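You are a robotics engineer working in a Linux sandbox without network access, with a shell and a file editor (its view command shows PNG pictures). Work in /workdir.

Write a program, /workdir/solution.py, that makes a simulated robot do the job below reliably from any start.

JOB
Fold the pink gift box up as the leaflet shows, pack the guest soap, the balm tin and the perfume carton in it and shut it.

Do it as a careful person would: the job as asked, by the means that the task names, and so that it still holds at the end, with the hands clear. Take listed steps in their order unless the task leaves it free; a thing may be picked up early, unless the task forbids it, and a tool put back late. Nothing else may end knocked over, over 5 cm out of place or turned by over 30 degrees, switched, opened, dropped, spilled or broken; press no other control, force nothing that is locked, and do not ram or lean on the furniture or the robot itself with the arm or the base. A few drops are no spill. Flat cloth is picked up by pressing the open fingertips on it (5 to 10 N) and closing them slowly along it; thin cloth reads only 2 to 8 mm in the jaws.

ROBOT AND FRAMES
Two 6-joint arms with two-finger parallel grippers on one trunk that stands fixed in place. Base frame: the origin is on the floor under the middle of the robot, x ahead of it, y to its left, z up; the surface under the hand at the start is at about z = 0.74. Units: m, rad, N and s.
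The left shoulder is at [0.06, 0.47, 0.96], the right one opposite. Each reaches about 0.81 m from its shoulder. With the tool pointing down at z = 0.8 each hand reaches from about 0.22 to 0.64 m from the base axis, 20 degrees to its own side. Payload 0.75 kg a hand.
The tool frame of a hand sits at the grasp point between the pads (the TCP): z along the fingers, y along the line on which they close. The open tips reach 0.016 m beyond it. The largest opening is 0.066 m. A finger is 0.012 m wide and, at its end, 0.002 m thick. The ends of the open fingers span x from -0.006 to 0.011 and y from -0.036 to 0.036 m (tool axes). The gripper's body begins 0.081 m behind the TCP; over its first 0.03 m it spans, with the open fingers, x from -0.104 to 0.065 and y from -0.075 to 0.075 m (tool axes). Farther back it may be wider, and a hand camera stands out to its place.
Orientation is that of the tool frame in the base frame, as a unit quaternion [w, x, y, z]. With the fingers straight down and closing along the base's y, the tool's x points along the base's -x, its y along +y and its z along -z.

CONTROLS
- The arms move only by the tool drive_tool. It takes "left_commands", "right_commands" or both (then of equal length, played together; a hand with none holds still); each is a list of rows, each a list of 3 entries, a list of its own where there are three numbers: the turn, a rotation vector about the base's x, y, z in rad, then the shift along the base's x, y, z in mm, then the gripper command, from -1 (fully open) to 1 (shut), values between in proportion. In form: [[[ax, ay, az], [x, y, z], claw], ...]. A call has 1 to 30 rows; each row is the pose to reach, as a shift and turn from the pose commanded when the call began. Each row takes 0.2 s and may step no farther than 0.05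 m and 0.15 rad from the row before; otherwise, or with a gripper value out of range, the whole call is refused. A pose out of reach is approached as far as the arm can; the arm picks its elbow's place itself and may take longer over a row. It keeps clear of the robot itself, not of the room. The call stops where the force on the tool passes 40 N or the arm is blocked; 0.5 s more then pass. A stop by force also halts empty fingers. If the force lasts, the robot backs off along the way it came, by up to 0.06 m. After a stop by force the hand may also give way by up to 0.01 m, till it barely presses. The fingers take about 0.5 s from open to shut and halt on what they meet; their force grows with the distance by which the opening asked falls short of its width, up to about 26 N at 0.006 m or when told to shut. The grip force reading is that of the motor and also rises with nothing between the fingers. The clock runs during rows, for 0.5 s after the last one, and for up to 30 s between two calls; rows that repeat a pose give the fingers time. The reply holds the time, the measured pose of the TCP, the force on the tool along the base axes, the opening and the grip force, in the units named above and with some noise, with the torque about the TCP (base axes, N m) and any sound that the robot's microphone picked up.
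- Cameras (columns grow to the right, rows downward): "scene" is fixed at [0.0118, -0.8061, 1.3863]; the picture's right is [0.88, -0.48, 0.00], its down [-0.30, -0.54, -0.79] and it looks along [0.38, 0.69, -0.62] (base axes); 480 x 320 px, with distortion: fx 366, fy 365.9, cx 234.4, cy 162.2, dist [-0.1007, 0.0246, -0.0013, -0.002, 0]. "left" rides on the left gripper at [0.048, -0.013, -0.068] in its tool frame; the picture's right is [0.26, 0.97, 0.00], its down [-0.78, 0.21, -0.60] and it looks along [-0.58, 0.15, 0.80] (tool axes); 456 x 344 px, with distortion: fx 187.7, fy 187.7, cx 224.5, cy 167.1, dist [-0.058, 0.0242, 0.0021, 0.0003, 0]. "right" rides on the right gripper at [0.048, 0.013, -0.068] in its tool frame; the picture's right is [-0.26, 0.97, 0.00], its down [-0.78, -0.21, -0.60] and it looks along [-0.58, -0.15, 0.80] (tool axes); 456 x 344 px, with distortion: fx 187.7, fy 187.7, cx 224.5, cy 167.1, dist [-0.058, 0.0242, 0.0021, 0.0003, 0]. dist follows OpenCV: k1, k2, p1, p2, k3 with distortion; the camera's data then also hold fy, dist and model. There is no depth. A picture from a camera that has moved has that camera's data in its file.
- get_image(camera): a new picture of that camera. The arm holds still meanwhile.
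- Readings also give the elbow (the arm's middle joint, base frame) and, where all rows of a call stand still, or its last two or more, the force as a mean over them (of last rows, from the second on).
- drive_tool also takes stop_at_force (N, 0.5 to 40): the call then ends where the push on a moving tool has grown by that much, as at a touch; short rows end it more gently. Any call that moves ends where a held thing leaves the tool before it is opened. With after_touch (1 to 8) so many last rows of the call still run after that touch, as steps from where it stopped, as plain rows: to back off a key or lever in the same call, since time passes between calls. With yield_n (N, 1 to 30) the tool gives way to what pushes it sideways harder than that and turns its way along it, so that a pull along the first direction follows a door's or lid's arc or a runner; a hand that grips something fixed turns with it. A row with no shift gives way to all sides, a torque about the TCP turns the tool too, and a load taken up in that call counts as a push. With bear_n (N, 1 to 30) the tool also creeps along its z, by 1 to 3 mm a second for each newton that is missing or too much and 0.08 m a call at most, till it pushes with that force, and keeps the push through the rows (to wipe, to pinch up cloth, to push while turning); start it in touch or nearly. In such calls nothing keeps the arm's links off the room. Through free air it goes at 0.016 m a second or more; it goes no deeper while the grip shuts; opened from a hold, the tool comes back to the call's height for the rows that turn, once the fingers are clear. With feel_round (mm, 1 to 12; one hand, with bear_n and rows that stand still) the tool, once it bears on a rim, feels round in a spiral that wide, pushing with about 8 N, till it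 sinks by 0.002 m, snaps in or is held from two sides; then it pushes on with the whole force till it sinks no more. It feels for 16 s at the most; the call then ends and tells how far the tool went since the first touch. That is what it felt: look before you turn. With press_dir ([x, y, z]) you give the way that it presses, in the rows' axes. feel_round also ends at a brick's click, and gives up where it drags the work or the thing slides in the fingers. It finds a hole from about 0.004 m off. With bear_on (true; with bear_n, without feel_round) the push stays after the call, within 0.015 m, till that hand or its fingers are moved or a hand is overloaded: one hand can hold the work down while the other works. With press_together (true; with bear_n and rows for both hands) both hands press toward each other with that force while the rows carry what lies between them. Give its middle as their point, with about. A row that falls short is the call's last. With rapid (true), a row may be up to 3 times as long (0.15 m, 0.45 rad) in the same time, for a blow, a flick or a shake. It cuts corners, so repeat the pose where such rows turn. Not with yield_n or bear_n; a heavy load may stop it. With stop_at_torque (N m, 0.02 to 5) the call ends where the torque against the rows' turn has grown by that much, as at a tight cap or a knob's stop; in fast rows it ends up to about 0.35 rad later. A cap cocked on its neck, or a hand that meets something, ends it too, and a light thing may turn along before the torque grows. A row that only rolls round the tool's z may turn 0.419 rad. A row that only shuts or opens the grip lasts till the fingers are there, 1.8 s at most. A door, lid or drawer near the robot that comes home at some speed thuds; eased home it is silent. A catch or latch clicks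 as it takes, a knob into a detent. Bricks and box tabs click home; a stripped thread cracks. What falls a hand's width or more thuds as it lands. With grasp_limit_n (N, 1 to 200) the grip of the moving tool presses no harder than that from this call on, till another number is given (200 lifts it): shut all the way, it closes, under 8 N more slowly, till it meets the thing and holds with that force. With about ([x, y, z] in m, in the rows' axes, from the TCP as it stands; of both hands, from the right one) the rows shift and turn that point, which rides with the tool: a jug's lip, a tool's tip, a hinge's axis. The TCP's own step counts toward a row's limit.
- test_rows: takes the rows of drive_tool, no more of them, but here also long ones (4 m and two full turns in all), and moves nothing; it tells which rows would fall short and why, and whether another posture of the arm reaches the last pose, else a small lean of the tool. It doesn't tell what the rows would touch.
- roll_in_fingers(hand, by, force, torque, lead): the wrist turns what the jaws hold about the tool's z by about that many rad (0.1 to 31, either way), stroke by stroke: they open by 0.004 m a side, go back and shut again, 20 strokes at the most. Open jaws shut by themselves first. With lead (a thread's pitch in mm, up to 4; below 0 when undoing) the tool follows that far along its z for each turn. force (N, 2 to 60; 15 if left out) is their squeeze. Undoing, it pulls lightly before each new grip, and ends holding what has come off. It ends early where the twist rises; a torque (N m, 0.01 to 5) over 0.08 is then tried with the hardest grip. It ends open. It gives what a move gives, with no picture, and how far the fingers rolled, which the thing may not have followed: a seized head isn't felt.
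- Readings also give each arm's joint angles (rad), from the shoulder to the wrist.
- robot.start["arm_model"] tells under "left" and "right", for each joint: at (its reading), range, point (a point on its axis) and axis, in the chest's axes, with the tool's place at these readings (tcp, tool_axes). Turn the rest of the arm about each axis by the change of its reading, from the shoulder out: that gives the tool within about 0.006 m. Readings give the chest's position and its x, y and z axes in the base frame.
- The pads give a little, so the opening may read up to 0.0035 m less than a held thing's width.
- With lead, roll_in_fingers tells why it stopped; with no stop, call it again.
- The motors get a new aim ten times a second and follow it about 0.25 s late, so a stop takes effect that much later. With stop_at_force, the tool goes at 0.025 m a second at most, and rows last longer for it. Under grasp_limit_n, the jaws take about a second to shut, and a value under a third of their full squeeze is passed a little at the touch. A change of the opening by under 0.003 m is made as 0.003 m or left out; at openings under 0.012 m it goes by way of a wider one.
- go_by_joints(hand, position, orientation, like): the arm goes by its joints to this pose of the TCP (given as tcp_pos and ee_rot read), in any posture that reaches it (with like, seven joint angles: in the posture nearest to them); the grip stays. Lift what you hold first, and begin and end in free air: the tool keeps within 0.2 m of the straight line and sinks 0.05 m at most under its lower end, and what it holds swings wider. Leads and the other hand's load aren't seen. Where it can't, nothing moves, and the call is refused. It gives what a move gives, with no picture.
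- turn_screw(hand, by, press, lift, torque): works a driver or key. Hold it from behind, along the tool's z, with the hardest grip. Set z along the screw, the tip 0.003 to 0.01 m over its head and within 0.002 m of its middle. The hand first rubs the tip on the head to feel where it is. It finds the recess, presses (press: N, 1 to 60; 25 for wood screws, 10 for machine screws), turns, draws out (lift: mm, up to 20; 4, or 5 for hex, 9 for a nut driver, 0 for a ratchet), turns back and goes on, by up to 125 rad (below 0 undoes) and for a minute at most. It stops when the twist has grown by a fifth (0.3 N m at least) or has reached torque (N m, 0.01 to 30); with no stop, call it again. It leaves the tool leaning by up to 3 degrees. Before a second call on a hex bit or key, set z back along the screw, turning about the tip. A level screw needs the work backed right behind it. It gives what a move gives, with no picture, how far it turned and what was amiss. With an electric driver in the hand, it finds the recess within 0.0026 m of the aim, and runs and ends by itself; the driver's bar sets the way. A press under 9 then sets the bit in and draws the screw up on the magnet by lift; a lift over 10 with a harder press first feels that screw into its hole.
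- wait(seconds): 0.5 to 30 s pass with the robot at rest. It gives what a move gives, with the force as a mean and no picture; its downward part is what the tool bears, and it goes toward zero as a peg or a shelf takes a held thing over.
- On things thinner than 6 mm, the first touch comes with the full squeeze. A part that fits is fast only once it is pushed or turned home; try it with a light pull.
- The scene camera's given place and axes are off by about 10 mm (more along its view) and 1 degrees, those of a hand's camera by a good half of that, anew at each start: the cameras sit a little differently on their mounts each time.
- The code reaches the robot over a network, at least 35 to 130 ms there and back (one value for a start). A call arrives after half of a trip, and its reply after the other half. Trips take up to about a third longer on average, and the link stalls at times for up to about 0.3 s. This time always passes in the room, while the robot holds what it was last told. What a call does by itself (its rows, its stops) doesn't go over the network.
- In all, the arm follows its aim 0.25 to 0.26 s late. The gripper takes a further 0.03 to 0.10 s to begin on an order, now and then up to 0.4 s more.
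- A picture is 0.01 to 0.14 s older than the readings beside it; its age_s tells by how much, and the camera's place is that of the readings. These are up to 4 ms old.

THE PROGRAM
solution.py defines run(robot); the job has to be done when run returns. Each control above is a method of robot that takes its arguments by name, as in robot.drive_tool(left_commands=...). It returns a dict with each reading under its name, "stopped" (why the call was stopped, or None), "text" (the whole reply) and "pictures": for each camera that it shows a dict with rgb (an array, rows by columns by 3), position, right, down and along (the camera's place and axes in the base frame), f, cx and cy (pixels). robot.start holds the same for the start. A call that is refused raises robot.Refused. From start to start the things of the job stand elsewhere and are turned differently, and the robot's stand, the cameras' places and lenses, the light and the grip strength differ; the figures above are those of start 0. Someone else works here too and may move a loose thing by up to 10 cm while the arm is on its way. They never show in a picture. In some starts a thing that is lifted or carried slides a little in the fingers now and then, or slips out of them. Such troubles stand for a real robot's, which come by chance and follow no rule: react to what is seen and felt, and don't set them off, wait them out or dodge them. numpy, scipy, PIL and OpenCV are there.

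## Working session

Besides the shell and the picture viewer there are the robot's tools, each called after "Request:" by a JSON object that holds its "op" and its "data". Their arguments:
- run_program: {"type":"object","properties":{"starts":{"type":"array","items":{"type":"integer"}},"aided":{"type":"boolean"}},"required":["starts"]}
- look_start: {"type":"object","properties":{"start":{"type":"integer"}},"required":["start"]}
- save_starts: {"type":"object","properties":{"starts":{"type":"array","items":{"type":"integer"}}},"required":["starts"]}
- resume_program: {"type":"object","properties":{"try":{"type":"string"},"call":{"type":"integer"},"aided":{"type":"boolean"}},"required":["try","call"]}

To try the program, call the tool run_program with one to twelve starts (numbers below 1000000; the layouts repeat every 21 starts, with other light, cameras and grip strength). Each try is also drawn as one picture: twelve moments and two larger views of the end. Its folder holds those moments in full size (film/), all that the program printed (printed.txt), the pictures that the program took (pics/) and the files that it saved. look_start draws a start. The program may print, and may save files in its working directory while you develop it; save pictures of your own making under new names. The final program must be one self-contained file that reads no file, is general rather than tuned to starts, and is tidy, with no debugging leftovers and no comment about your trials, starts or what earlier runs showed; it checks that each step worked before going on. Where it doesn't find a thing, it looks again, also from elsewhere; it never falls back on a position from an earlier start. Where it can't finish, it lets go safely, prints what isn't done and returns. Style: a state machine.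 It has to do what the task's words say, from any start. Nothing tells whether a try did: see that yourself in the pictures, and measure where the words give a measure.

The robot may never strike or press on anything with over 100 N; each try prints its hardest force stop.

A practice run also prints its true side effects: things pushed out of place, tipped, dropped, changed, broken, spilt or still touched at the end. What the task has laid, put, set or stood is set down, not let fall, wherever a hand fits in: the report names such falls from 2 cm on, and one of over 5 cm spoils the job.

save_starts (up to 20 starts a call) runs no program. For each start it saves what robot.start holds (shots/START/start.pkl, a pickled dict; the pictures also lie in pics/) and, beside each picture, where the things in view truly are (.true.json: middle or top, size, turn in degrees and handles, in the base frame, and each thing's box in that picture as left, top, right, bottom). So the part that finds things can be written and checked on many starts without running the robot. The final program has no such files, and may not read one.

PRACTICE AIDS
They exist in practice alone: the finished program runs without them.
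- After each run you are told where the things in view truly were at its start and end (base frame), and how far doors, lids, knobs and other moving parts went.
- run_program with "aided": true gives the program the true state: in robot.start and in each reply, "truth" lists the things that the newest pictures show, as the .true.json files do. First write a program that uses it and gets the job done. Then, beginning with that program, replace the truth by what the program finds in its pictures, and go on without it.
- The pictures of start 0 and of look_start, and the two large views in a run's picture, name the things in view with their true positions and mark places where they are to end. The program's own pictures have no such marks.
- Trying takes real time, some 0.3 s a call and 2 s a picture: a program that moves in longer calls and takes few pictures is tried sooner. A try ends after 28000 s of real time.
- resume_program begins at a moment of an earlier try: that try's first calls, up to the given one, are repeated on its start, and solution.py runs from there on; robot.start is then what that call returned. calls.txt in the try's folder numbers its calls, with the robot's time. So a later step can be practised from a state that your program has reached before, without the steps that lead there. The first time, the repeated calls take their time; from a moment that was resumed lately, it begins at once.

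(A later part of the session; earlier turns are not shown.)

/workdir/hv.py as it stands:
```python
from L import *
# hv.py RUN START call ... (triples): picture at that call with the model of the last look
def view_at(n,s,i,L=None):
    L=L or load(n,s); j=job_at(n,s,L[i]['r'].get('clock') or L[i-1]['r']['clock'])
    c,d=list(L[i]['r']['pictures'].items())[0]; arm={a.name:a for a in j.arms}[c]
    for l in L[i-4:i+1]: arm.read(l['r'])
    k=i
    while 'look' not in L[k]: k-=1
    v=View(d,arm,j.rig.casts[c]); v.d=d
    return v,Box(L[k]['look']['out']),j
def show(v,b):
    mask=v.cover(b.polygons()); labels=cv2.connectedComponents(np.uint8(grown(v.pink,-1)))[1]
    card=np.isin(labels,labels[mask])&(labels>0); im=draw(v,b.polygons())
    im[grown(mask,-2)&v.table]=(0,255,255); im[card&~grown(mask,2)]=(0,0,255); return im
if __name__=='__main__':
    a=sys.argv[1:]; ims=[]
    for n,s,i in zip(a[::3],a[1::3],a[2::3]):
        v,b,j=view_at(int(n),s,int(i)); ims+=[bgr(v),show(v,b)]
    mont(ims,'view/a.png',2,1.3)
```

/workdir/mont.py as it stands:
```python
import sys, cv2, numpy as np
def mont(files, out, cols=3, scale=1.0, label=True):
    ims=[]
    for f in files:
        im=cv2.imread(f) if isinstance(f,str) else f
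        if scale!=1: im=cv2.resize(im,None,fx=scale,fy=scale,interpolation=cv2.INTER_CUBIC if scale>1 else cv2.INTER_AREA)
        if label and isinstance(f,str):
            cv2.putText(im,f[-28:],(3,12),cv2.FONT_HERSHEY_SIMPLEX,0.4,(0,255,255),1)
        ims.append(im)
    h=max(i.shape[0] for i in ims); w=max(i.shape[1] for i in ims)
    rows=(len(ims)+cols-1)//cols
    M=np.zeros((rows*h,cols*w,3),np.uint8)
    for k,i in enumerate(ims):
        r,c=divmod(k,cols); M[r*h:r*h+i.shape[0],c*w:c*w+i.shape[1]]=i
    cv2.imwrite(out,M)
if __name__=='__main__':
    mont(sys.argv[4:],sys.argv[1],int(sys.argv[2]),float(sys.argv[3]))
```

```bash
cd /workdir && cat src/30_vision.py
```

```text
# ---------------------------------------------------------------- seeing

# The table top as a grid of cells.
CELL = 4
GROUND = np.stack(np.meshgrid(np.arange(100., 900, CELL), np.arange(-760., 760, CELL), 0,
                              indexing="ij"), -1)[:, :, 0]
# The least share of a gift's pixels, glare aside, that have its colour.
OWN_COLOUR = {SOAP: 0.62, TIN: 0.35, CARTON: 0.45}


def camera_pose(picture):
    """The camera's place and axes as the picture's data give them."""
    u, _, vt = np.linalg.svd(V(picture["right"], picture["down"], picture["along"]).T)
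    return 1000 * V(*picture["position"]) - TABLE, u @ vt


def grown(mask, size):
    """The mask widened by size pixels, or narrowed if size is negative."""
    disc = cv2.getStructuringElement(cv2.MORPH_ELLIPSE, (2 * abs(size) + 1,) * 2)
    return (cv2.dilate if size > 0 else cv2.erode)(mask.astype(np.uint8), disc) > 0


def filled(mask):
    """The mask without its holes and its thin lines."""
    solid = np.uint8(grown(grown(mask, -1), 1))
    outlines = cv2.findContours(solid, cv2.RETR_EXTERNAL, cv2.CHAIN_APPROX_SIMPLE)[0]
    cv2.drawContours(solid, outlines, -1, 1, -1)
    return solid > 0


def table_colour(colours, usual):
    """The table's colour in a picture: that of the bluest pixels, or of those as blue as usual."""
    red, blue, light = colours
    blueness = np.where(light > 3.8, blue - red, -1)
    typical = np.percentile(blueness, 97) if usual is None else usual[1] - usual[0]
    bluish = blueness > typical - 0.16
    return np.median(colours[:, bluish], 1) if bluish.sum() > 1500 else usual


class View:
    """An undistorted picture, its camera and its pixels sorted by colour."""

    def __init__(self, picture, arm=None, usual_cast=None):
        self.arm = arm
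        if arm:
            self.joints, self.width = arm.joints, arm.width
        self.eye, self.axes = arm.eye(arm.joints) if arm else camera_pose(picture)
        self.focus = V(picture["f"], picture.get("fy", picture["f"]))
        self.centre = V(picture["cx"], picture["cy"])
        lens = np.c_[np.r_[np.diag(self.focus), [[0, 0]]], np.r_[self.centre, 1]]
        rgb = cv2.undistort(np.float32(picture["rgb"]), lens, V(*picture.get("dist", [0] * 5)))
        self.shape = rgb.shape[:2]

        # Colours count relative to the blue table's, which cancels the camera's cast.
        smooth = cv2.GaussianBlur(rgb, (0, 0), 0.8)
        self.glare = smooth.max(2) > 240
        r, g, b = cv2.split(np.log(smooth + 4))
        colours = np.array([r - g, b - g, g])
        self.cast = table_colour(colours, usual_cast)
        red, blue, light = colours - self.cast[:, None, None]
        self.table = ((red - blue < np.minimum(0.15, 0.22 + 0.15 * light)) & (light > -1.1)
                      & (red < 0.13))
        rosy = red + 0.08 * (smooth[..., 0] > 250)      # a clipped red is redder than it shows
        self.pink = ((rosy > 0.27 - 0.15 * np.minimum(light, 0)) & (light > -0.8)
                     & (rosy + 2 * blue > 0.06) & (rosy - 2 * blue > 0.36))
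        self.pale = ~self.table & ~self.pink & (light > -0.1)
        self.backdrop = self.table | self.pink | self.pale      # what the fingers show against
        olive = (blue < -0.17) & (red + 0.2 * blue < 0.095) & (light > -0.5)
        golden = (blue < -0.3) & (red > 0.17) & (light > -1)
        cream = filled(self.pale | olive | golden)
        self.gifts = {SOAP: (blue < -0.08) & (red < 0.14), TIN: (blue < -0.12) & (red > 0.14),
                      CARTON: (red > 0.4) & (red - 2 * blue < 0.36) & (light < 0)}
        purple = filled(grown(grown(self.gifts[CARTON], 2), -2))
        self.blobs = {SOAP: cream, TIN: cream, CARTON: purple}
        sharp = cv2.GaussianBlur(rgb, (0, 0), 0.6)
        self.grey = sharp.mean(2)
        self.redness = sharp[..., 0] - np.exp(self.cast[0]) * sharp[..., 1]

    def pixels(self, points, error=np.zeros(6)):
        """Where the points show, with the camera turned and shifted by error."""
        turn = rot(np.radians(error[:3]))
        return self.project((points - self.eye - error[3:]) @ turn @ self.axes)

    def project(self, points):
        return points[..., :2] / np.maximum(points[..., 2:], 5) * self.focus + self.centre

    def hit(self, pixels, height):
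        """Where the rays through the pixels come down to a height."""
        rays = ((pixels - self.centre) / self.focus) @ self.axes[:, :2].T + self.axes[:, 2]
        return self.eye + rays * (height - self.eye[2]) / np.minimum(rays[..., 2:], -1e-3)

    def correct(self, error):
        self.eye, self.axes = self.eye + error[3:], rot(np.radians(error[:3])) @ self.axes

    def cover(self, solids, zoom=1, error=np.zeros(6)):
        """The pixels that convex solids, given by their corners, cover."""
        mask = np.zeros(np.multiply(self.shape, zoom), np.uint8)
        corners = np.int32(16 * ((self.pixels(np.vstack(solids), error) + 0.5) * zoom - 0.5))
        for part in np.split(corners, np.cumsum([len(solid) for solid in solids[:-1]], dtype=int)):
            cv2.fillConvexPoly(mask, cv2.convexHull(part), 1, shift=4)
        return mask.view(bool)

    def support(self, solids, good, bad):
        """How many more good pixels than bad ones the solids cover."""
        mask = self.cover(solids)
        return np.count_nonzero(mask & good) - np.count_nonzero(mask & bad)

    def from_above(self, image, height=0):
        """An image's values on the grid of the table, for things of that height."""
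        at = np.float32(self.pixels(GROUND + height * UP))
        return cv2.remap(np.float32(image), at, None, cv2.INTER_LINEAR)


def sample(image, pixels, order=1):
    return map_coordinates(image, [pixels[..., 1], pixels[..., 0]], order=order)


def across(project, points, along, outward):
    """The pixels of edge points and the unit vectors there that lead out across the edge."""
    pixels = project(points)
    normals = unit(project(points + 0.1 * along) - pixels)[:, ::-1] * V(1, -1)
    side = np.sum(normals * (project(points + 0.1 * outward) - pixels), 1, keepdims=True)
    return pixels, np.where(side < 0, -normals, normals)


def find_edges(image, inside, outside, pixels, normals, reach):
    """Where along each normal the image falls from an inside pixel to an outside one."""
    steps = np.arange(-reach - 3, reach + 3.1, 0.5)
    line = pixels[:, None] + steps[:, None] * normals[:, None]
    values = sample(image, line)
    fall = values[:, 4:-6] - values[:, 6:-4]
    before, here, after = fall[:, :-2], fall[:, 1:-1], fall[:, 2:]
    merit = (here * (here >= before) * (here > after) / (1 + (steps[6:-6] / reach) ** 2)
             * sample(inside, line[:, 2:-10], 0) * sample(outside, line[:, 12:], 0))
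    best = np.arange(len(line)), merit.argmax(1)
    found = merit[best] > 2
    vertex = 0.25 * (before - after) / (before + after - 2 * here - 1e-6)
    shift = steps[6:-6][best[1]] + vertex[best]
    return found, (pixels + shift[:, None] * normals)[found], normals[found]


def climb(score, x, steps, halvings=3):
    """Raise score(x) by trying steps along each coordinate, ever shorter ones."""
    best, moves = score(x), np.diag(np.asarray(steps, float))
    for _ in range(halvings):
        before = -np.inf
        while best > before:
            before = best
            for move in np.r_[moves, -moves]:
                value = score(x + move)
                if value > best:
                    best, x = value, x + move
        moves = moves / 2
    return best, x


def refine(errors, x, prior, spread, scale, noise):
    """One robust Gauss-Newton step; values with no spread stay as they are."""
    free = spread > 0
    e = errors(x)
    J = np.transpose([(errors(x + 1e-3 * d) - e) / 1e-3 for d in np.diag(spread)[free]])
    away, step = (x - prior)[free] / spread[free], np.zeros(free.sum())
    for _ in range(6):
        weighted = J.T / (1 + ((e + J @ step) / scale) ** 2) / noise ** 2
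        step = -np.linalg.solve(weighted @ J + np.eye(len(step)), weighted @ e + away)
    return x + step @ np.diag(spread)[free]


def outline_marks(view, box, error, reach):
    """Match the model's outline with the edges between card and table in a view."""
    points, turns = box.edges()
    along, face = np.einsum("nij,nj->ni", turns, EDGE_ALONG), turns[..., 2]
    pixels, normals = across(lambda p: view.pixels(p, error), points, along, np.cross(along, face))
    free = ~sample(view.cover(box.polygons(), 3, error), (pixels + normals + 0.5) * 3 - 0.5, 0)
    # The outline runs along the outer face of upright card and along the top of level card.
    outer = np.sign(np.sum((view.pixels(points + face, error) - pixels) * normals, 1))
    depth = CARD / 2 * outer * (1 - face[:, 2] ** 2) + 1.1 * face[:, 2] * np.abs(face[:, 2])
    pixels = view.pixels(points + depth[:, None] * face, error)
    found, pixels, normals = find_edges(view.redness, view.pink, view.table,
                                        pixels[free], normals[free], reach)
    index = np.flatnonzero(free)[found]
    return index, depth[index, None], pixels, normals


def fit_outline(views, box, spread, camera_spread, reaches):
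    """Fit the box and the cameras to the outline: the box, the cameras' errors, the matches."""
    size = len(box.values)
    x = prior = np.r_[box.values, np.zeros(6 * len(views))]
    spread = np.r_[spread, np.tile(np.repeat(camera_spread, 3), len(views))]

    def errors(x):
        (points, turns), cameras = Box(x[:size]).edges(), x[size:].reshape(-1, 6)
        return np.concatenate([
            np.sum((view.pixels(points[i] + depth * turns[i, :, 2], error) - pixels) * normals, 1)
            for view, error, (i, depth, pixels, normals) in zip(views, cameras, marks)])

    for reach in reaches:
        marks = [outline_marks(view, Box(x[:size]), error, reach)
                 for view, error in zip(views, x[size:].reshape(-1, 6))]
        x = refine(errors, x, prior, spread, reach / 3, reach * 0.7)
    return Box(x[:size]), x[size:].reshape(-1, 6), np.count_nonzero(np.abs(errors(x)) < 1)


def find_blank(views):
    """The flat blank's rough place, from its shape alone."""
    votes = sum(view.from_above(1.0 * view.pink - view.table - view.pale) for view in views)
    best = -np.inf, None
    for yaw in range(-180, 180, 6):
        shape = np.zeros((129, 129), np.float32)
        for corners in Box((0, 0, yaw)).polygons():
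            cv2.fillPoly(shape, [np.int32(corners[:, 1::-1] / CELL + 64.5)], 1)
        match = cv2.filter2D(votes, -1, shape, borderType=cv2.BORDER_CONSTANT)
        if match.max() > best[0]:
            best = match.max(), GROUND.reshape(-1, 3)[match.argmax()] + V(0, 0, yaw)
    return Box(best[1])


def locate_camera(view, blank):
    """Put the view's camera where the flat blank shows it to be; tell if that worked."""
    seen = climb(lambda place: view.support(Box(place).polygons(), view.pink, view.table),
                 blank.place, (24, 24, 6))[1]
    turn = Rz(blank.place[2] - seen[2])
    view.eye = turn @ (view.eye - seen * V(1, 1, 0)) + blank.place * V(1, 1, 0)
    view.axes = turn @ view.axes
    camera_spread = (4, 20) if view.arm else (1, 15)
    _, errors, matches = fit_outline([view], blank, 0 * blank.values, camera_spread,
                                     (18, 12, 8, 5, 3, 2, 2))
    view.correct(errors[0])
    return matches > 90 and misfit([view], blank) < 0.02


def misfit(views, box, leaflet=None):
    """The share of the model's pixels in which the views contradict it."""
    wrong = right = 0
    for view in views:
        mask = view.cover(box.polygons())
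        pink = view.pink if leaflet is None else view.pink & ~view.cover([placed(LEAFLET, leaflet)])
        labels = cv2.connectedComponents(np.uint8(grown(pink, -1)))[1]
        card = np.isin(labels, labels[mask]) & (labels > 0)
        wrong += np.count_nonzero(grown(mask, -2) & view.table | card & ~grown(mask, 2))
        right += np.count_nonzero(mask & view.pink)
    return (wrong + 10) / (right + 10)


def measure_box(views, box, unsure, search=False):
    """Fit the box to the views; of the creases, only the unsure ones may have changed much."""
    def score(values):
        polygons = Box(values).polygons()
        return sum(view.support(polygons, view.pink, view.table) for view in views)

    def slide(values, shifts):
        def score_at(place):
            return score(np.r_[place, values[3:]])

        place = max((values[:3] + shift for shift in shifts), key=score_at)
        return np.r_[climb(score_at, place, (12, 12, 4))[1], values[3:]]

    far = product(range(-120, 121, 30), range(-120, 121, 30), range(-45, 46, 15))
    values = slide(box.values, far if search else [ZERO])
    spread = np.r_[30, 30, 10, np.full(len(PANELS) - 1, 2.0)]
    for index in (PANEL_INDEX[name] + 2 for name in unsure):
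        tries = np.tile(values, (17, 1))
        tries[1:, index] = np.arange(0, 121, 8)
        values = max(tries, key=lambda v: score(v) - 2 * abs(v[index] - box.values[index]))
        spread[index] = 15
    fitted = fit_outline(views, Box(slide(values, [ZERO])), spread, (0.15, 0.7), (8, 5, 3, 2, 2))[0]
    return Box(np.where(spread > 2, fitted.values, box.values))


def finger_edges(arm, width):
    """Points on the fingers' outline in the tool frame, with the way along and out."""
    edges = []
    for s, (back, front, tip, slope, flare) in ((arm.side, (-2.37, 7.44, 17.25, 0.102, 0.249)),
                                                (-arm.side, (-2.48, 7.29, 17.75, 0.203, 0.199))):
        corner, outer = V(back, s * width / 2, tip), V(front, s * (width / 2 + 2), tip)
        for start, along, outward, distances in (
                (corner, V(-slope, 0, -1), V(-1, 0, 0), np.arange(2, 40, 3)),
                (corner, V(1, 0, 0), UP, np.linspace(2, 8, 6)),
                (outer, V(0.27, s * flare, -1), V(1, s, 0), np.arange(4, 32, 2.5))):
            edges += [(start + d * along, along, outward) for d in distances]
    return np.array(edges).transpose(1, 0, 2)


def finger_errors(arm, views, reach):
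    """Find the fingers' outline; gives a function that tells how far a camera mount misses it."""
    def project(points, error=arm.mount_error):
        eye, axes = arm.eye_in_hand(error)
        return views[0].project((points - eye) @ axes)

    marks = []
    for view in views:
        points, along, outward = finger_edges(arm, view.width)
        dark = view.grey < 0.6 * np.median(view.grey[view.backdrop])
        found, pixels, normals = find_edges(-view.grey, dark, view.backdrop & ~dark,
                                            *across(project, points, along, outward), reach)
        marks.append((points[found], pixels, normals))
    points, pixels, normals = map(np.vstack, zip(*marks))
    return lambda error: np.sum((project(points, error) - pixels) * normals, 1)


OFFSET_SPREAD = np.radians([0.9, 0.7, 0.7, 2.5, 2, 2.5])
MOUNT_SPREAD = V(0.6, 0.6, 0.6, 4, 4, 4)


def fit_mount(arm, views):
    """Find how the camera sits on the hand from where the open fingers show."""
    (points, _, outward), (eye, axes) = finger_edges(arm, FULL_OPEN), arm.mount
    shifts = V(*product(np.arange(-18, 19, 1.5), repeat=3))
    backdrop = np.mean([view.backdrop for view in views], 0)
    outside, inside = (sample(backdrop, views[0].project((beside - eye - shifts[:, None]) @ axes))
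                       for beside in (points + 2 * outward, points - 2 * outward))
    arm.mount_error = np.r_[ZERO, shifts[np.sum(outside - inside, 1).argmax()]]
    for reach in (10, 6, 4, 3):
        arm.mount_error = refine(finger_errors(arm, views, reach), arm.mount_error, 0,
                                 MOUNT_SPREAD, reach / 3, reach)


def fit_arms(arms, sightings):
    """Fit the joints' offsets and the cameras' mounts to where the cameras were found.

    sightings holds a list for each place that the blank has had, the present one last:
    the views with their cameras' poses in the box frame. Gives the blank and the typical miss.
    """
    fingers = [finger_errors(arm, [view for group in sightings for view, _, _ in group
                                   if view.arm is arm][-6:], 3) for arm in arms]

    def misses(x):
        for arm, values in zip(arms, x[:24].reshape(2, 12)):
            arm.offset, arm.mount_error = values[:6], values[6:]
        out = []
        for group, place in zip(sightings, x[24:].reshape(-1, 3)):
            for view, eye, axes in group:
                p, R = view.arm.eye(view.joints)
                ahead = placed(V(eye + 130 * axes[:, 2]), place)[0] - p - 130 * R[:, 2]
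                out.append(np.r_[3 * np.degrees(rotvec(Rz(place[2]) @ axes @ R.T)), ahead])
        return np.ravel(out)

    def errors(x):
        return np.concatenate([misses(x)] + [f(arm.mount_error) for f, arm in zip(fingers, arms)])

    def place_from(view, eye, axes):
        p, R = view.arm.eye(view.joints)
        turn = R @ axes.T
        return V(*(p - turn @ eye)[:2], np.degrees(np.arctan2(turn[1, 0], turn[0, 0])))

    places = np.ravel([place_from(*group[0]) for group in sightings])
    x = np.r_[np.ravel([(arm.offset, arm.mount_error) for arm in arms]), places]
    spread = np.r_[np.tile(np.r_[OFFSET_SPREAD, MOUNT_SPREAD], 2), [200] * len(places)]
    for scale in (30, 10, 4, 2, 2):
        x = refine(errors, x, np.r_[np.zeros(24), places], spread, scale, 1)
    return Box(x[-3:]), np.percentile(np.abs(misses(x)), 80)


def find_leaflet(views, blank, room):
    """The leaflet's place, from the part of the table that it hides; None if there is none."""
    classes = []
    for view in views:
        spots = view.hit(np.dstack(np.indices(view.shape)[::-1]), 0)
        printed = view.pale | view.pink & ~view.cover(blank.polygons())
        classes.append((view, printed & (room.on_table(spots) > 0)))

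    def score(place):
        return sum(view.support([placed(LEAFLET, place)], printed, view.table)
                   for view, printed in classes)

    guesses = np.array(list(product(range(480, 800, 60), range(-400, 401, 100), (-35, 0, 35))))
    support, place = climb(score, max(guesses, key=score), (32, 32, 12), 5)
    return place if support > 3000 else None


def find_table(views):
    """The table top as far as it has been seen: rows (a, b, c) of a x + b y + c < 0."""
    seen = np.zeros(GROUND.shape[:2], bool)
    for view in views:
        steep = norm(GROUND - view.eye, axis=2) < 2.6 * view.eye[2]
        seen |= steep & grown(view.from_above(grown(view.table, -1)) > 0.5, -4)
    return ConvexHull(GROUND[grown(seen, 4)][:, :2]).equations


def fit_gift(views, gift, place):
    """Fit a gift's outline near a place: how well it fits (up to 1) and its place."""
    classes = [(view, view.blobs[gift], ~view.blobs[gift] & (view.table | view.pink))
               for view in views]
    corners = gift_corners(gift)

    def score(place):
        return sum(view.support([placed(corners, place)], good, bad) for view, good, bad in classes)

    starts = [place + V(0, 0, turn) for turn in ((0,) if gift is TIN else (0, 45, 90, 135))]
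    fits = [climb(score, start, (8, 8, 12), 5) for start in starts]
    support, place = max(fits, key=lambda fit: fit[0])
    area = sum(np.count_nonzero(view.cover([placed(corners, place)])) for view in views)
    return support / (area + 20), place


def find_gift(views, gift, room, likeness=0.58):
    """The place of the blob on the table that is most like the gift, if any is like it enough."""
    best = likeness, None
    for view in views:
        count, labels, stats, middles = cv2.connectedComponentsWithStats(np.uint8(view.blobs[gift]))
        own = np.bincount(labels[view.gifts[gift] & ~view.glare], minlength=count)
        shares = own / (np.bincount(labels[~view.glare], minlength=count) + 1)
        for area, share, middle in zip(stats[1:, 4], shares[1:], middles[1:]):
            if area < 60 or share < OWN_COLOUR[gift]:
                continue
            place = view.hit(middle, gift.height / 2)
            size = np.count_nonzero(view.cover([placed(gift_corners(gift), place)]))
            if room.free(place) > 0 and 0.5 * size < area < 1.6 * size:
                quality, place = fit_gift([view], gift, place)
                mask = view.cover([placed(gift_corners(gift), place)])
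                around = (view.table | view.pink)[grown(mask, 4) & ~grown(mask, 2)]
                quality -= (1 - around.mean()) / 2 + norm(place[:2] - view.eye[:2]) / 4000
                if quality > best[0]:
                    best = quality, place
    return best[1]
```

```bash
cd /workdir && cat src/45_poses.py src/47_stages.py
```

```text
# ---------------------------------------------------------------- hand poses in the box frame

LEADING, TRAILING = 1, -1


def touch(arm, point, azimuth, tilt, width=0, force=ZERO, finger=0, roll=90, lean=0):
    """The pose that has a fingertip (or the middle between the two) at a point."""
    R = aim(azimuth, tilt, roll * arm.side) @ Ry(lean)
    tip = V(2.5 - 5 * np.sign(lean), arm.side * finger * (width / 2 + 1), TIP)
    return Pose(V(*point) - R @ tip, R, width, V(*force))


class Leaf(NamedTuple):
    """A panel that lies flat, and how the hands go about raising it."""
    name: object
    hinge: tuple        # a point on its crease
    depth: float        # from the crease to the edge
    azimuth: float      # the way the hand comes, over the edge to the crease
    width: float        # the opening of that hand while it swings the panel
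    hold: tuple         # where the other hand pins the card down, and its tilt
    lean: float = 0     # sideways, of the swinging hand, for the sake of its reach
    levers: tuple = ((7, 20), (15, 26))     # inset of the inner tip and angle of each lift

    def point(self, out, up):
        return V(*self.hinge, up) - out * V(*cs(self.azimuth), 0)

    def sight(self):
        """The point to look at in order to measure the panel."""
        return V(*self.hinge, 10) * V(0.33, 0.7, 1)

    def pin(self, arm, slope=0, steeper=0):
        """The fingertips stand on the card, which may slope up from the back wall's crease."""
        x, y, tilt = self.hold
        point = V(x, WALL_Y, 4) + (y - WALL_Y) * V(0, *cs(slope))
        return touch(arm, point, self.azimuth + 180, tilt - steeper)

    def over_slope(self, arm):
        """Where the pinning hand waits over the sloping lid."""
        return self.pin(arm, 30, 18).raised(55)

    def lever(self, arm, inset, tilt, width):
        """The leading tip stands inside the hinge, the trailing one beyond the edge."""
        return touch(arm, self.point(-inset, 3), self.azimuth, tilt, width, ZERO, LEADING)

    def wedge(self, arm, out, up, push_in=0, push_up=0, tilt=42):
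        """The trailing tip of the slanted hand is this far out from the hinge and up."""
        force = V(*cs(self.azimuth), 0) * push_in + push_up * UP
        return touch(arm, self.point(out, up), self.azimuth, tilt, self.width, force, TRAILING,
                     lean=self.lean)

    def under(self, arm, angle, radius, force, tilt):
        """The trailing tip pushes on the underside of the panel, raised by an angle."""
        c, s = cs(angle)
        out, up = radius * c + 2 * s, 1.5 + radius * s - 2 * c
        return self.wedge(arm, out, up, force * s, force * c, tilt)


def side_leaf(end):
    return Leaf(("side", end), (SIDE_X * end, 0), WALL, azimuth=90 + 90 * end, width=60,
                hold=(-42 * end, 0, 36))


def wing_leaf(end, lean):
    return Leaf(("wing", end), (WING_X * end, 152), WING, azimuth=90 + 90 * end, width=40,
                hold=(-24 * end, 116, 38), lean=lean)


TOP_LEAF = Leaf("top", (0, TOP_Y), 44.7, azimuth=90, width=50, hold=(0, -70, 44),
                levers=((5, 21), (12, 27)))
FLAP_LEAF = Leaf("flap", (0, FLAP_Y), FLAP, azimuth=-90, width=56, hold=(0, 120, 40))


def side_point(end, angle, up, y):
    """A point on a side wall that stands at an angle."""
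    c, s = cs(angle)
    return V(end * (SIDE_X + up * c), y, 1.5 + up * s)


def side_grip(arm, end, angle):
    return touch(arm, side_point(end, angle, 22, 20), 90 + 90 * end, 6 if angle < 80 else 2)


def ear_grip(arm, end, way, angle, side_angle=80):
    """The fingers pinch the front (way -1) or back (way 1) ear, turned in by an angle."""
    (c, s), (side_c, side_s) = cs(angle), cs(side_angle)
    point = side_point(end, side_angle, 22, way * (EAR_Y + 41 * c))
    return touch(arm, point + 41 * s * V(-end * side_s, 0, side_c), 90 + 90 * end,
                 min(90 - side_angle, 12), roll=arm.side * end * way * (90 - angle))


def ear_squeeze(arm, end, angle, spare=0):
    """The jaws span the corner between a side wall and its back ear, turned in by an angle."""
    c, s = cs(90 - angle / 2)
    point = V(end * SIDE_X, EAR_Y, 24) + (28 * c - 8) * V(-end * s, -c, 0)
    width = 56 * s + 3 * c + spare
    return touch(arm, point, 90 + 90 * end, 2, width, roll=-arm.side * end * angle / 2)


def floor_pin(arm, end):
    """The fingertips pin the floor down while the other hand works at an end."""
    return touch(arm, (-22 * end, 24, 4), 90 * end - 90, 38)


def brace(end, width, height=4, force=0):
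    """One tip stands on the floor of the box; the other finger draws a side wall upright."""
    R = Ry(-6 * end) @ aim(-90, 27)
    tip = V(5, -np.sign(R[0, 1]) * end * (width / 2 + 1), TIP)
    return Pose(V(44 * end, 14, height) - R @ tip, R, width, -force * UP)


def nip(arm, angle, width=0, up=32, force=0, bend=76):
    """The fingers pinch the standing inner wall while the front wall is raised by an angle."""
    (c, s), (c2, s2) = cs(angle), cs(angle + bend)
    point = -40, -WALL_Y - WALL * c - up * c2, 1.5 + WALL * s + up * s2
    return touch(arm, point, 90, 90 - 0.8 * angle - bend, width, force * V(0, s, c))


def before_front(arm, y, z, tilt=50):
    return touch(arm, (0, y, z), 90, tilt, 64, ZERO, TRAILING)


def front_push(arm, angle, force):
    """The trailing tip pushes on the outer face of the front wall, raised by an angle."""
    c, s = cs(angle)
    pose = before_front(arm, -WALL_Y - 29 * c - 2.5 * s, 1.5 + 29 * s - 2.5 * c,
                        np.interp(angle, (20, 80), (50, 58)))
    return pose.pushing(0, force * s, force * c)


def span(arm, trailing, leading):
    """The pose that has the two tips at two points that lie along the box's y."""
    _, y, z = leading - trailing
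    tilt = max(np.degrees(np.arctan2(z, arm.side * y)), 0)
    return touch(arm, trailing, 90 * arm.side, tilt, np.hypot(y, z) - 2, ZERO, TRAILING)


def front_roll(arm, dip, height, gap=0, out=24):
    """One tip holds the front wall up; the other lies on the inner wall, which dips by an angle."""
    (c, s), (top_c, top_s) = cs(dip), cs(min(dip, 0))
    return span(arm, V(0, -59, height), V(0, -WALL_Y + 6.7 * top_c + out * c + (2 + gap) * s,
                                          42.8 - 6.7 * top_s - out * s + (2 + gap) * c))


def front_grip(arm, tip=0):
    """The fingers pinch the finished front wall, with the box tipped forward by an angle."""
    c, s = cs(tip)
    return touch(arm, (0, -58 + 5 * c - 24 * s, 5 * s + 24 * c), 90, 3 + tip)


def lid_point(back, lid, out, off=2.5):
    """A point off the lid's outer face, and the direction into that face."""
    (c, s), (c2, s2) = cs(back), cs(back + lid)
    normal = V(0, -s2, c2)
    return V(0, WALL_Y + 41 * c + out * c2, 1.5 + 41 * s + out * s2) - off * normal, normal


def behind_lid(arm, y, z):
    return touch(arm, (0, y, z), -90, 50)


def lid_push(arm, back, lid, out=56, width=0, force=0, off=2.5):
    """The leading tip pushes on the lid's outer face, at these angles of back wall and lid."""
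    point, (_, y, z) = lid_point(back, lid, out, off)
    tilt = np.interp(back + lid, (65, 98, 115, 140), (55, 60, 60, 46))
    return touch(arm, point, -90, tilt, width, force * V(0, y, max(z, 0)), LEADING)


def lid_pull(arm, back):
    """The tips lie on the inner face of the lid, which is in line with the back wall."""
    return touch(arm, lid_point(back, 0, 45, -2.5)[0], -90, 20)


def straddle(arm, lid, x=0, out=56):
    """One tip holds the back wall up; the other lies on the lid."""
    return span(arm, V(x, 59.5, np.interp(lid, (65, 90), (32, 20))),
                lid_point(90, lid, out)[0] + V(x, 0, 0))


def rim_hold(arm, y=-41, z=48):
    """The flat of the fingers lies on top of the front wall."""
    return touch(arm, (0, y, z), 90, 68, 30, roll=0)


def before_flap(arm, y, z):
    return touch(arm, (0, y, z), 90, 60)


def flap_push(arm, lid, flap, force=0, off=2.5):
    """The tips push on the flap's outer face, at these angles of lid and flap."""
    c, s = cs(90 + lid + flap)
    normal = V(0, -s, c)
    point = lid_point(90, lid, FLAP_Y - LID_Y, 0)[0] + 19 * V(0, c, s) - off * normal
    return before_flap(arm, *point[1:]).pushing(*force * normal)


# Where each gift is to lie in the box, turned as the hand needs it.
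BERTH = {SOAP: V(-47, 3, 0), TIN: V(3, 3, 50), CARTON: V(49, 3, 0)}


def gift_grip(arm, lean=15, cant=0):
    """A grip across a gift's width, in its own frame, leaning about the jaws' line or canted."""
    R = aim(90 * arm.side, lean) @ about(0, np.radians(cant))
    return Pose((10 + 0.2 * abs(cant)) * UP - R @ V(2.5, 0, TIP - 3), R)


# ---------------------------------------------------------------- where the work is done

# The hands work on what faces them, so the box is turned between the stages of the job.
Stage = namedtuple("Stage", "box poses lean")


def facing(arm, yaw):
    """Which end of the box (the sign of its x) points toward an arm."""
    return arm.side if wrap(yaw) < 0 else -arm.side


def swing_poses(arm, other, leaf):
    """The poses that tell whether the hands have room to swing a panel over."""
    return [(arm, leaf.wedge(arm, leaf.depth + 10, 0)), (arm, leaf.wedge(arm, leaf.depth + 10, 70)),
            (arm, leaf.wedge(arm, -0.6 * leaf.depth, 15, tilt=25)), (other, leaf.pin(other))]


def flat_leaf_poses(arm, other, leaf):
    """The telling poses for a panel that has to be prised off the table."""
    return swing_poses(arm, other, leaf) + [(arm, leaf.lever(arm, 14, -23, 56)),
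                                            (arm, leaf.lever(arm, 6, 3, 56).raised(60))]


def lid_leaf_poses(arm, other, leaf):
    """The telling poses for a panel of the sloping lid."""
    return swing_poses(arm, other, leaf) + [(other, leaf.over_slope(other))]


def end_poses(arms, yaw, lean):
    """The telling poses for the sides and ears or, given a lean of the hands, for the wings."""
    poses = []
    for arm, other in (arms, arms[::-1]):
        end = facing(arm, yaw)
        if lean is None:
            poses += flat_leaf_poses(arm, other, side_leaf(end))
            poses += [(arm, ear_grip(arm, end, way, a)) for way in (1, -1) for a in (0, 160)]
        else:
            poses += lid_leaf_poses(arm, other, wing_leaf(end, lean))
            poses += [(arm, ear_squeeze(arm, end, angle)) for angle in (76, 172)]
            poses.append((other, floor_pin(other, end)))
        if end < 0:
            poses.append((arm, side_grip(arm, end, 70 if lean is None else 88)))
    return poses


def front_poses(right, left):
    """The telling poses for the front wall."""
    return flat_leaf_poses(right, left, TOP_LEAF) + [
        (right, nip(right, 38)), (right, before_front(right, -135, 10)),
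        (right, front_roll(right, -22, 30, 10, 20)), (left, side_grip(left, -1, 70)),
        (left, brace(1, 60, 75)), (left, brace(-1, 60))]


def lid_poses(right, left):
    """The telling poses for the flap, the back wall, packing and shutting."""
    return lid_leaf_poses(left, right, FLAP_LEAF) + [
        (right, front_grip(right).raised(50)), (right, rim_hold(right, -80, 53)),
        (right, before_flap(right, -95, 80)), (left, behind_lid(left, 250, 12)),
        (left, straddle(left, 90)), (left, side_grip(left, -1, 88))] + [
        (arm, gift_grip(arm).at(BERTH[gift]).raised(55))
        for arm, gift in ((left, SOAP), (left, TIN), (right, CARTON))]


def plan_stage(room, box, choices):
    """The best place for the box among the choices (yaw, poses, lean, handicap)."""
    corners = np.vstack(box.moved(ZERO).polygons())
    best = -np.inf, None
    for yaw, poses, lean, handicap in choices:
        yaws = range(yaw - 28, yaw + 29, 7)
        places = V(*product(range(260, 500, 10), range(-120, 121, 15), yaws))
        feet = np.vstack([corners[:4]] + [pose.p for _, pose in poses if pose.p[2] < 45])
        margins = [room.margin(arm, pose.at(places)) for arm, pose in poses]
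        margins += [room.off_leaflet(placed(corners, places)).min(1),
                    room.on_table(placed(feet, places)).min(1) + 10,
                    off_platform(placed(corners, places)).min(1) + 35]
        score = (np.minimum(np.min(margins, 0), 30) - 0.15 * np.abs(places[:, 2] - yaw) - handicap
                 - 0.01 * norm(places[:, :2] - box.place[:2], axis=1))
        if score.max() > best[0]:
            best = score.max(), Stage(box.moved(places[score.argmax()]), poses, lean)
    if best[0] < -15:
        raise GiveUp("there is no room to work on the box")
    return best[1]


def plan_stages(room, arms, blank):
    """Where the box is to lie for its sides, front, back ears, back wall, wings and lid."""
    sides = plan_stage(room, blank, [
        (yaw, end_poses(arms, yaw, None), 0, 0.2 * abs(wrap(yaw - blank.place[2])) - 15)
        for yaw in (-90, 90)])
    box = Box(sides.box.values)
    for name in product(("side", "front ear", "back ear"), (1, -1)):
        box[name] = 70
    front = plan_stage(room, box, [(0, front_poses(*arms), 0, 0)])
    box = Box(front.box.values)
    for name in ("front", "top", "inner"):
        box[name] = 90
    ends = plan_stage(room, box, [
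        (yaw, end_poses(arms, yaw, lean), lean, handicap)
        for yaw, lean, handicap in ((-90, -7, 0), (-90, -15, 3), (90, 0, 6))])
    lid = plan_stage(room, box, [(0, lid_poses(*arms), 0, 0)])
    return [sides, front, ends, lid, ends, lid]


def route(room, box, goal):
    """Places that lead the box to a goal and keep it off the leaflet and on the table."""
    change = np.r_[goal[:2] - box.place[:2], wrap(goal[2] - box.place[2])]
    count = 2 + int(max(norm(change[:2]) / 20, abs(change[2]) / 8))
    points, floor = box.moved(ZERO).edges()[0][::5], PANELS[0].corners
    detours = V(*product(range(-60, 61, 10), range(-60, 61, 10), [0]))
    places = []
    for t in np.arange(1, count) / count:
        tries = box.place + change * t + detours
        gap = np.minimum(room.off_leaflet(placed(points, tries)).min(1),
                         room.on_table(placed(floor, tries)).min(1) + 25)
        merit = 2 * np.minimum(gap, min(25, 100 * t)) - norm(detours, axis=1)
        places.append(tries[merit.argmax()])
    return places + [box.place + change]


def drag_poses(room, arms, places):
    """For each hand, the poses that keep its fingertips on one spot of the sliding blank."""
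    def poses(arm, y, tilt):
        spot = V(0, y, 4) + Rz(-(places[0, 2] + places[-1, 2]) / 2) @ V(0, -78 * arm.side, 0)
        return [touch(arm, tip, 75 * arm.side, tilt) for tip in placed(V(spot), places)[:, 0]]

    def margin(ways):
        return min(20, *[room.margin(arm, pose) for arm in arms for pose in ways[arm]])

    return max(({arm: poses(arm, y, tilt) for arm in arms}
                for tilt, y in product((28, 38, 15), (40, 0, 80, -40, 120))), key=margin)


def swept(room, box, stage):
    """Points that the box and the low parts of the hands cover on the way to a stage and in it."""
    places = [box.place] + route(room, box, stage.box.place)
    points = placed(box.moved(ZERO).edges()[0][::3], places)
    balls = np.array([hand_balls(pose.at(stage.box.place)) for _, pose in stage.poses])
    rims = balls[:, :, None] + HAND_BALLS[:, 3, None, None] * Rz(np.arange(0, 360, 45))[..., 0]
    low = rims[balls[..., 2] - HAND_BALLS[:, 3] < 28]
    return np.vstack([points.reshape(-1, 3), low.reshape(-1, 3)])[:, :2]


def turned_alike(gift, place):
    """The places that look the same as this one."""
    return place + np.outer(np.arange(0, 360, 15 if gift is TIN else 180), UP)


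def gift_room(keep_out, gift, places):
    """How far a gift at each of the places is from the points in the tree keep_out."""
    spine = V(*[(0, y * (gift.length - gift.width) / 2, 0) for y in (-1, 0, 1)])
    return keep_out.query(placed(spine, places)[..., :2])[0].min(-1) - 0.65 * gift.width


def carry_room(room, arm, grip, places):
    """The room that a hand has for bringing a gift to each of the places."""
    pose = grip.at(places)
    return np.minimum(room.margin(arm, pose), room.margin(arm, pose.raised(130)))


def choose_grip(room, arm, gift, place, goal=None):
    """The least slanted grip that has room, if possible at the goal too, and its frame."""
    places, choices = turned_alike(gift, place), []
    for lean, cant in product((15, 0, -15, 30, -30), (0, 8, -8, 16, -16)):
        grip = gift_grip(arm, lean, cant)
        pose = grip.at(places)
        margin = np.minimum(room.margin(arm, pose), room.margin(arm, pose.raised(70)))
        merit = (np.minimum(margin, 22) - 0.5 * abs(cant) - 0.1 * abs(lean - 15)
                 - np.abs(arm.solve(pose.p, pose.R)[0][:, 5]))
        if goal is not None:
            merit += 12 * (carry_room(room, arm, grip, goal) > 10)
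        choices.append((merit.max(), grip, places[merit.argmax()]))
    return max(choices, key=lambda choice: choice[0])[1:]


def choose_spot(room, keep_out, arm, grip, gift, place, others):
    """A place nearby where the gift is out of the way and easy to pick up again."""
    spots = V(*product(range(240, 680, 20), range(-560, 561, 20), range(0, 360, 45)))
    gaps = [gift_room(keep_out, gift, spots), room.free(placed(gift_corners(gift), spots)).min(1)]
    gaps += [carry_room(room, arm, pose, spots) for pose in (grip, gift_grip(arm))]
    gaps += [norm(spots[:, :2] - other[:2], axis=1) - 60 for other in others]
    pose = grip.at(spots)
    merit = (np.minimum(np.min(gaps, 0), 45) - 0.03 * norm(spots[:, :2] - place[:2], axis=1)
             - 2 * np.abs(arm.solve(pose.p, pose.R)[0][:, 5]))
    return spots[merit.argmax()]
```

```bash
cd /workdir && cat d.sh tr.sh t.py L.py; ./d.sh 80 1053 280 300; ./d.sh 79 1053 225 283 | cut -c1-220
```

```text
#!/bin/bash
# d.sh RUN START [from to]: overview, or details between two calls
f=$(ls /workdir/runs/$(printf %03d $1)_start$2/detail.txt)
if [ -z "$3" ]; then grep -v '^\.' $f; else awk -v a=$3 -v b=$4 '{ if (match($0,/^[.[][0-9]+/)) n=substr($0,2,RLENGTH-1)+0; if (n>=a && n<=b) print }' $f; fi
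#!/bin/bash
for d in /workdir/runs/$(printf %03d $1)_start*; do echo "== $(basename $d) $(tail -1 $d/detail.txt)"; grep -v '^\.' $d/detail.txt | awk '/^\[/{l=$1} /Trouble|EXC|Gave/{print l, $0}' | cut -c1-130; done
from hv import *
L=load(79,1026); ims=[]
j=job_at(79,1026,74.2)
for i in (48,51,54,57,60):
    c,d=list(L[i]['r']['pictures'].items())[0]; arm={a.name:a for a in j.arms}[c]
    for l in L[i-4:i+1]: arm.read(l['r'])
    v=View(d,arm,j.rig.casts[c]); v.d=d; t=L[i]['truth']['balm tin']; p=tplace(t)
    if i==57: print(t, j.room.on_table(p), j.room.off_leaflet(p*V(1,1,0)), j.room.leaflet)
    print(i,c,fit_gift([v],TIN,p))
    if i in (51,57): ims.append(draw(v,[placed(gift_corners(TIN),p)[18:],placed(LEAFLET,j.room.leaflet)]))
mont(ims,'view/a.png',2,1.3)
import glob,json,pickle,time,sys,os
for _f in sorted(glob.glob('/workdir/src/*.py')): exec(compile(open(_f).read(),_f,'exec'))
from mont import mont
np.set_printoptions(precision=1,suppress=True,linewidth=200)
def load(n,s='*'): return pickle.load(open(glob.glob(f'/workdir/runs/{n:03d}_start{s}/log.pkl')[0],'rb'))
def shot(i):
    S=pickle.load(open(f'/workdir/shots/{i}/start.pkl','rb')); T={}
    for f in glob.glob(f'/workdir/shots/{i}/pics/*.true.json'):
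        for t in json.load(open(f))['things']: T[t['name']]=t
    return S,T
def tplace(t): return V(t['centre'][0]*1000,t['centre'][1]*1000,t['yaw'])
def views_of(L,arms=None):
    arms=arms or [Arm(h,L[0]['r']) for h in('right','left')]; vs=[]
    for l in L[1:]:
        for a in arms: a.read(l['r'])
        for c,d in l['r']['pictures'].items(): v=View(d,{a.name:a for a in arms}.get(c)); v.d=d; v.truth=l['truth']; vs.append(v)
    return arms,vs
def bgr(v):
    d=v.d; K=V((d['f'],0,d['cx']),(0,d['fy'],d['cy']),(0,0,1)); return cv2.undistort(d['rgb'],K,d['dist'])[...,::-1].copy()
def classes(v):
    im=bgr(v)//2
    for m,c in((v.table,(160,80,0)),(v.pink,(120,60,255)),(v.paper,(255,255,255)),(v.gifts[SOAP],(0,255,0)),(v.gifts[TIN],(0,220,255)),(v.gifts[CARTON],(255,0,200))): im[m]=c
    return im
def draw(v,polys,im=None,z=1,err=np.zeros(6),col=(0,255,0)):
    im=cv2.resize(bgr(v),None,fx=z,fy=z,interpolation=cv2.INTER_CUBIC) if im is None else im
    cv2.polylines(im,[np.int32(16*((v.pixels(p,err)+.5)*z-.5)) for p in polys],True,col,1,cv2.LINE_AA,4); return im
def tname(n): return 'pink gift box '+({'front':'front wall','top':'wall top','inner':'inner wall','back':'back wall','flap':'lid flap'}.get(n,n) if isinstance(n,str) else ('right ' if n[1]>0 else 'left ')+n[0].replace('wing','lid wing'))
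def short(n): return n if isinstance(n,str) else ''.join(w[0] for w in n[0].split())+'+-'[n[1]<0]
def tbox(T): return Box(np.r_[tplace(T['pink gift box']),[T.get(tname(p.name),{}).get('now',0) for p in PANELS[1:]]])
def look_at(L,i):
    """views and data of the look that ended at or before call i"""
    i=min(i,len(L)-1)
    while 'look' not in L[i]: i-=1
    k=L[i]['look']; vs=[]; j=i
    for eye,axes in k['cams'][::-1]:
        while L[j]['tool']!='get_image': j-=1
        d=list(L[j]['r']['pictures'].values())[0]; v=View(d); v.d=d; v.eye,v.axes=eye,axes; vs.insert(0,v); j-=1
    return vs,k,L[i]['truth']
_src=open('/workdir/dev/wrap.py').read()
exec(_src[_src.index('def thaw'):_src.index('def run(')])
def job_at(n,s,clock):
    S=pickle.load(open(f'/workdir/runs/{n:03d}_start{s}/snap.pkl','rb'))
    return thaw(pickle.loads(S[min(S,key=lambda k:abs(k[0]-clock))]))
[284] 572.0 test
.284 test:2313 r[-0.2 -41. 77.3] e[-0.2 -0.9 0.2] w29.6 | @=(407,3,3) front=89 top=71 inner=104 s+=88 s-=88 fe+=90 fe-=90 be+=71 be-=74
.285 test:2313 r[1.7 -38.8 53.5] e[1.7 1.3 3.3] w29.8 | @=(408,5,3)
.286 test:2314 r[2.7 -39. 53.7] e[2.7 1. 3.5] w29.8 |
.287 test:2314 r[3. -39. 54.6] e[3. 1. 4.4] w29.8 |
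.288 test:2314 r[3. -39. 54.6] e[3. 1. 4.4] w29.8 | inner=102
.289 test:2315 r[1.7 -41.8 76.3] e[1.7 -1.7 -0.8] w29.6 | @=(404,-2,4)
.290 look:1527 r[-82.4 -66.3 174.2] e[1.1 0. 1.9] w65.6 l[-67.9 119.9 173.1] e[0.2 0.5 0.2] w66.0 |
  LOOK err[2.7 0.8 0.1] mis 0.000 front 89/89 top 81/71 inner 95/102 |
The box is folded, packed and shut.
.293 rest:1483 r[-165.7 -325.5 304.9] e[-0.8 -0.3 4.2] w65.6 |
.295 rest:1483 l[-109.8 354.1 308.6] e[-0.9 1.3 4.5] w66.0 |
calls 297 pics 2 cpu 0 clock 596.0
.225 lever:1818 r[5.1 -122.8 24. ] e[2.6 -0.8 -1. ] w59.2 | @=(404,3,1) top=1 inner=10
.226 look:1519 r[-77.2 -160.2 175.5] e[1.1 -0.6 3.2] w66.0 l[-74.3 27.3 171.2] e[-0.4 0.5 -1.7] w66.0 |
  LOOK err[ 1.9  0.8 -0.7] mis 0.000 top 7/1 inner 0/10 |
.229 hover:1497 l[2.3 -69. 72.6] e[-0.2 1. -2.2] w0.0 |
.230 hovermis 0.005
.231 pin:1503 l[2.5 -68.6 4.3] e[0. 1.4 -0.5] w0.0 |
.232 slip_under:1826 r[3.9 -136.1 32.1] e[1.4 -0.9 -0.2] w50.0 |
.233 slip_under:1828 r[2.3 -113.3 19.6] e[-0.2 -0.1 -0.4] w50.4 | top=3 inner=12
.234 swing:1839 r[3.3 -109. 29.4] e[0.8 -2.2 -2.9] w50.8 | top=11 inner=20
.235 swing:1841 r[3.3 -102.6 39. ] e[0.8 -2.5 -2.4] w51.0 | top=21 inner=25
.236 swing:1842 r[4.7 -133.6 88.7] e[2.2 -0.4 1.4] w50.0 | top=5 inner=9
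.237 slip_under:1826 r[4. -154.3 16.2] e[1.5 -0.5 0.6] w0.0 |
.238 slip_under:1828 r[3.3 -139.5 1.8] e[0.8 -7.7 -1.5] w0.0 |
.239 swing:1839 r[12.7 -117.9 26.3] e[10.2 -8. 4.8] w0.0 | @=(406,7,3) top=23 inner=35
.240 swing:1841 r[8. -81.6 15.8] e[5.5 -4.8 2.1] w0.0 | top=112 fe+=85 fe-=85
.241 swing:1842 r[3.9 -151.9 71.6] e[1.4 -0.1 1.1] w0.0 | top=57 inner=21 fe+=74 fe-=76
.242 look:1519 r[-80.1 -159.8 175.7] e[-1.2 -0.8 3.4] w66.0 l[-72.3 27.2 172.3] e[1. -0. -0.6] w66.0 | @=(406,5,3)
  LOOK err[ 3.3  0.6 -0.6] mis 0.000 front -1/0 top 77/57 inner 0/21 |
[245] 480.5 hook
[245] 480.5 front
.245 hover:1497 l[28. 37.4 74.1] e[0.5 1.4 -0.7] w0.0 |
.246 hovermis 0.001
.247 pin:1503 l[27.5 37.5 4.6] e[0. 1.5 -0.2] w0.0 |
.248 lift_front:1939 r[-36.7 -106. 32.5] e[0.8 -0.4 0.1] w30.0 |
.249 lift_front:1940 r[-35.2 -81.3 55.4] e[2.3 -5.2 -0.6] w2.2 | front=34 top=60 inner=15
.250 lift_front:1942 r[-35.4 -97.8 71. ] e[2.1 -1.2 -0.4] w30.2 | front=13 top=57
.251 look:1519 r[-81.1 -118.7 175.1] e[1.1 -1. 2.7] w66.0 l[-70.2 67.9 174.3] e[-0.5 -0.4 1.4] w66.0 | @=(407,5,3)
  LOOK err[ 1.6  0.9 -0.6] mis 0.000 front 11/13 top 77/57 inner 0/15 |
.254 reach_over_side:1972 l[76.2 10.5 79.9] e[-1.4 0.9 -1.7] w66.0 |
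.255 reach_over_side:1973 l[76.9 12.3 10.9] e[-0.7 2.8 0.3] w64.8 | @=(407,4,3)
.256 roll:1950 r[3.4 -113.5 35.7] e[0.9 0.3 0.5] w66.0 |
.257 roll:1951 r[0.4 -56. 46.8] e[-2.1 0.1 -3.8] w66.0 | front=45
.258 draw_side:1980 l[66.4 12.5 10. ] e[2.2 3. 0.8] w45.2 | @=(407,5,2) s+=92 fe+=88
.259 roll:1955 r[-2.5 -38.8 56.7] e[-5. 3.7 -1.5] w66.0 | @=(406,6,2) front=86 top=51 fe-=103
.260 roll:1957 r[-2.6 -43.3 45.5] e[-5.1 4.3 -1.4] w38.8 | @=(405,8,1) front=89 top=49 fe+=90 fe-=107
.261 roll:1958 r[-4.1 -41. 38.6] e[-6.6 4.7 -3.6] w36.0 | top=59 inner=22 s-=77 fe-=116
.262 release_side:1984 l[73. 9.5 77.1] e[-1.6 -0.1 -4.1] w60.2 | @=(404,9,1) s+=87
.263 reach_over_side:1972 l[-78. 9.3 80.6] e[-0.4 -0.2 -1. ] w66.0 | top=61
.264 reach_over_side:1973 l[-78. 12.4 10. ] e[-0.4 2.9 -0.7] w64.8 | front=87 fe-=114
.265 roll:1961 r[-4.8 -41.5 43.8] e[-7.3 5.7 -2.1] w39.2 | top=52 s+=82 s-=75 fe+=92 fe-=104
.266 draw_side:1980 l[-67.6 10.8 10. ] e[-3.5 1.3 0.8] w41.6 | @=(405,9,2) s-=92 fe-=90
.267 roll:1963 r[-4.3 -41.2 25.6] e[-6.8 1.1 -9.6] w35.2 | top=80 inner=41 s+=87 fe+=90
.268 release_side:1984 l[-74.4 11.2 80.5] e[0.2 1.7 -0.8] w60.2 | @=(410,5,0) top=89 inner=34 s+=89 s-=89
.269 rest:1478 l[-123.2 343.7 307. ] e[-1.5 1.4 2.9] w66.0 |
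.270 roll:1968 r[-4.2 -46.4 17.1] e[-6.7 -3.5 -12.6] w32.4 | @=(410,4,0) top=97 inner=41
.271 roll:1968 r[-3.6 -47.4 11.8] e[-6.1 -2.9 -13. ] w28.6 | @=(410,2,0) inner=48
.272 roll:1968 r[-3.6 -49.9 10. ] e[-6.1 -2.3 -11.4] w22.4 | @=(410,2,1) inner=60
.273 roll:1968 r[-2.9 -50.8 9.5] e[-5.4 -0.5 -9.5] w21.6 |
.274 lock:1991 r[0.9 -48. 13.7] e[-1.6 2. 0.8] w21.4 | @=(413,4,2) tilt=2 back=2
.275 lock:1995 r[1.7 -51. 3.7] e[-0.8 -1. -2.7] w26.0 | @=(413,0,3) tilt=0 inner=58 back=0
.276 lock:1996 r[2.7 -50.5 3.1] e[0.2 -0.5 -3.2] w8.6 | @=(414,9,3) tilt=1 front=90 top=71 inner=109
.277 lock:1998 r[0.2 -53.6 3.5] e[-2.3 -3.6 -8.4] w8.4 | @=(411,6,3) tilt=0
.278 lock:1999 r[1.6 -49.4 88.1] e[-0.9 0.6 -1.7] w29.6 | @=(410,5,3) inner=104
.279 lock:2002 r[0.8 -41.2 74.9] e[0.8 -1.1 -2.3] w29.6 |
.280 lock:2003 r[0.5 -39.3 76.9] e[0.5 0.7 -0.2] w29.6 | @=(407,3,3)
.281 look:1519 r[-81.2 -67.3 173.5] e[0.8 0.4 1.2] w65.6 l[-70.1 118.7 173.2] e[-0.2 0.4 0.3] w66.0 |
  LOOK err[2.4 1.7 0.3] mis 0.000 front 90/89 top 82/71 inner 95/104 s+ 92/88 s- 87/88 |
```

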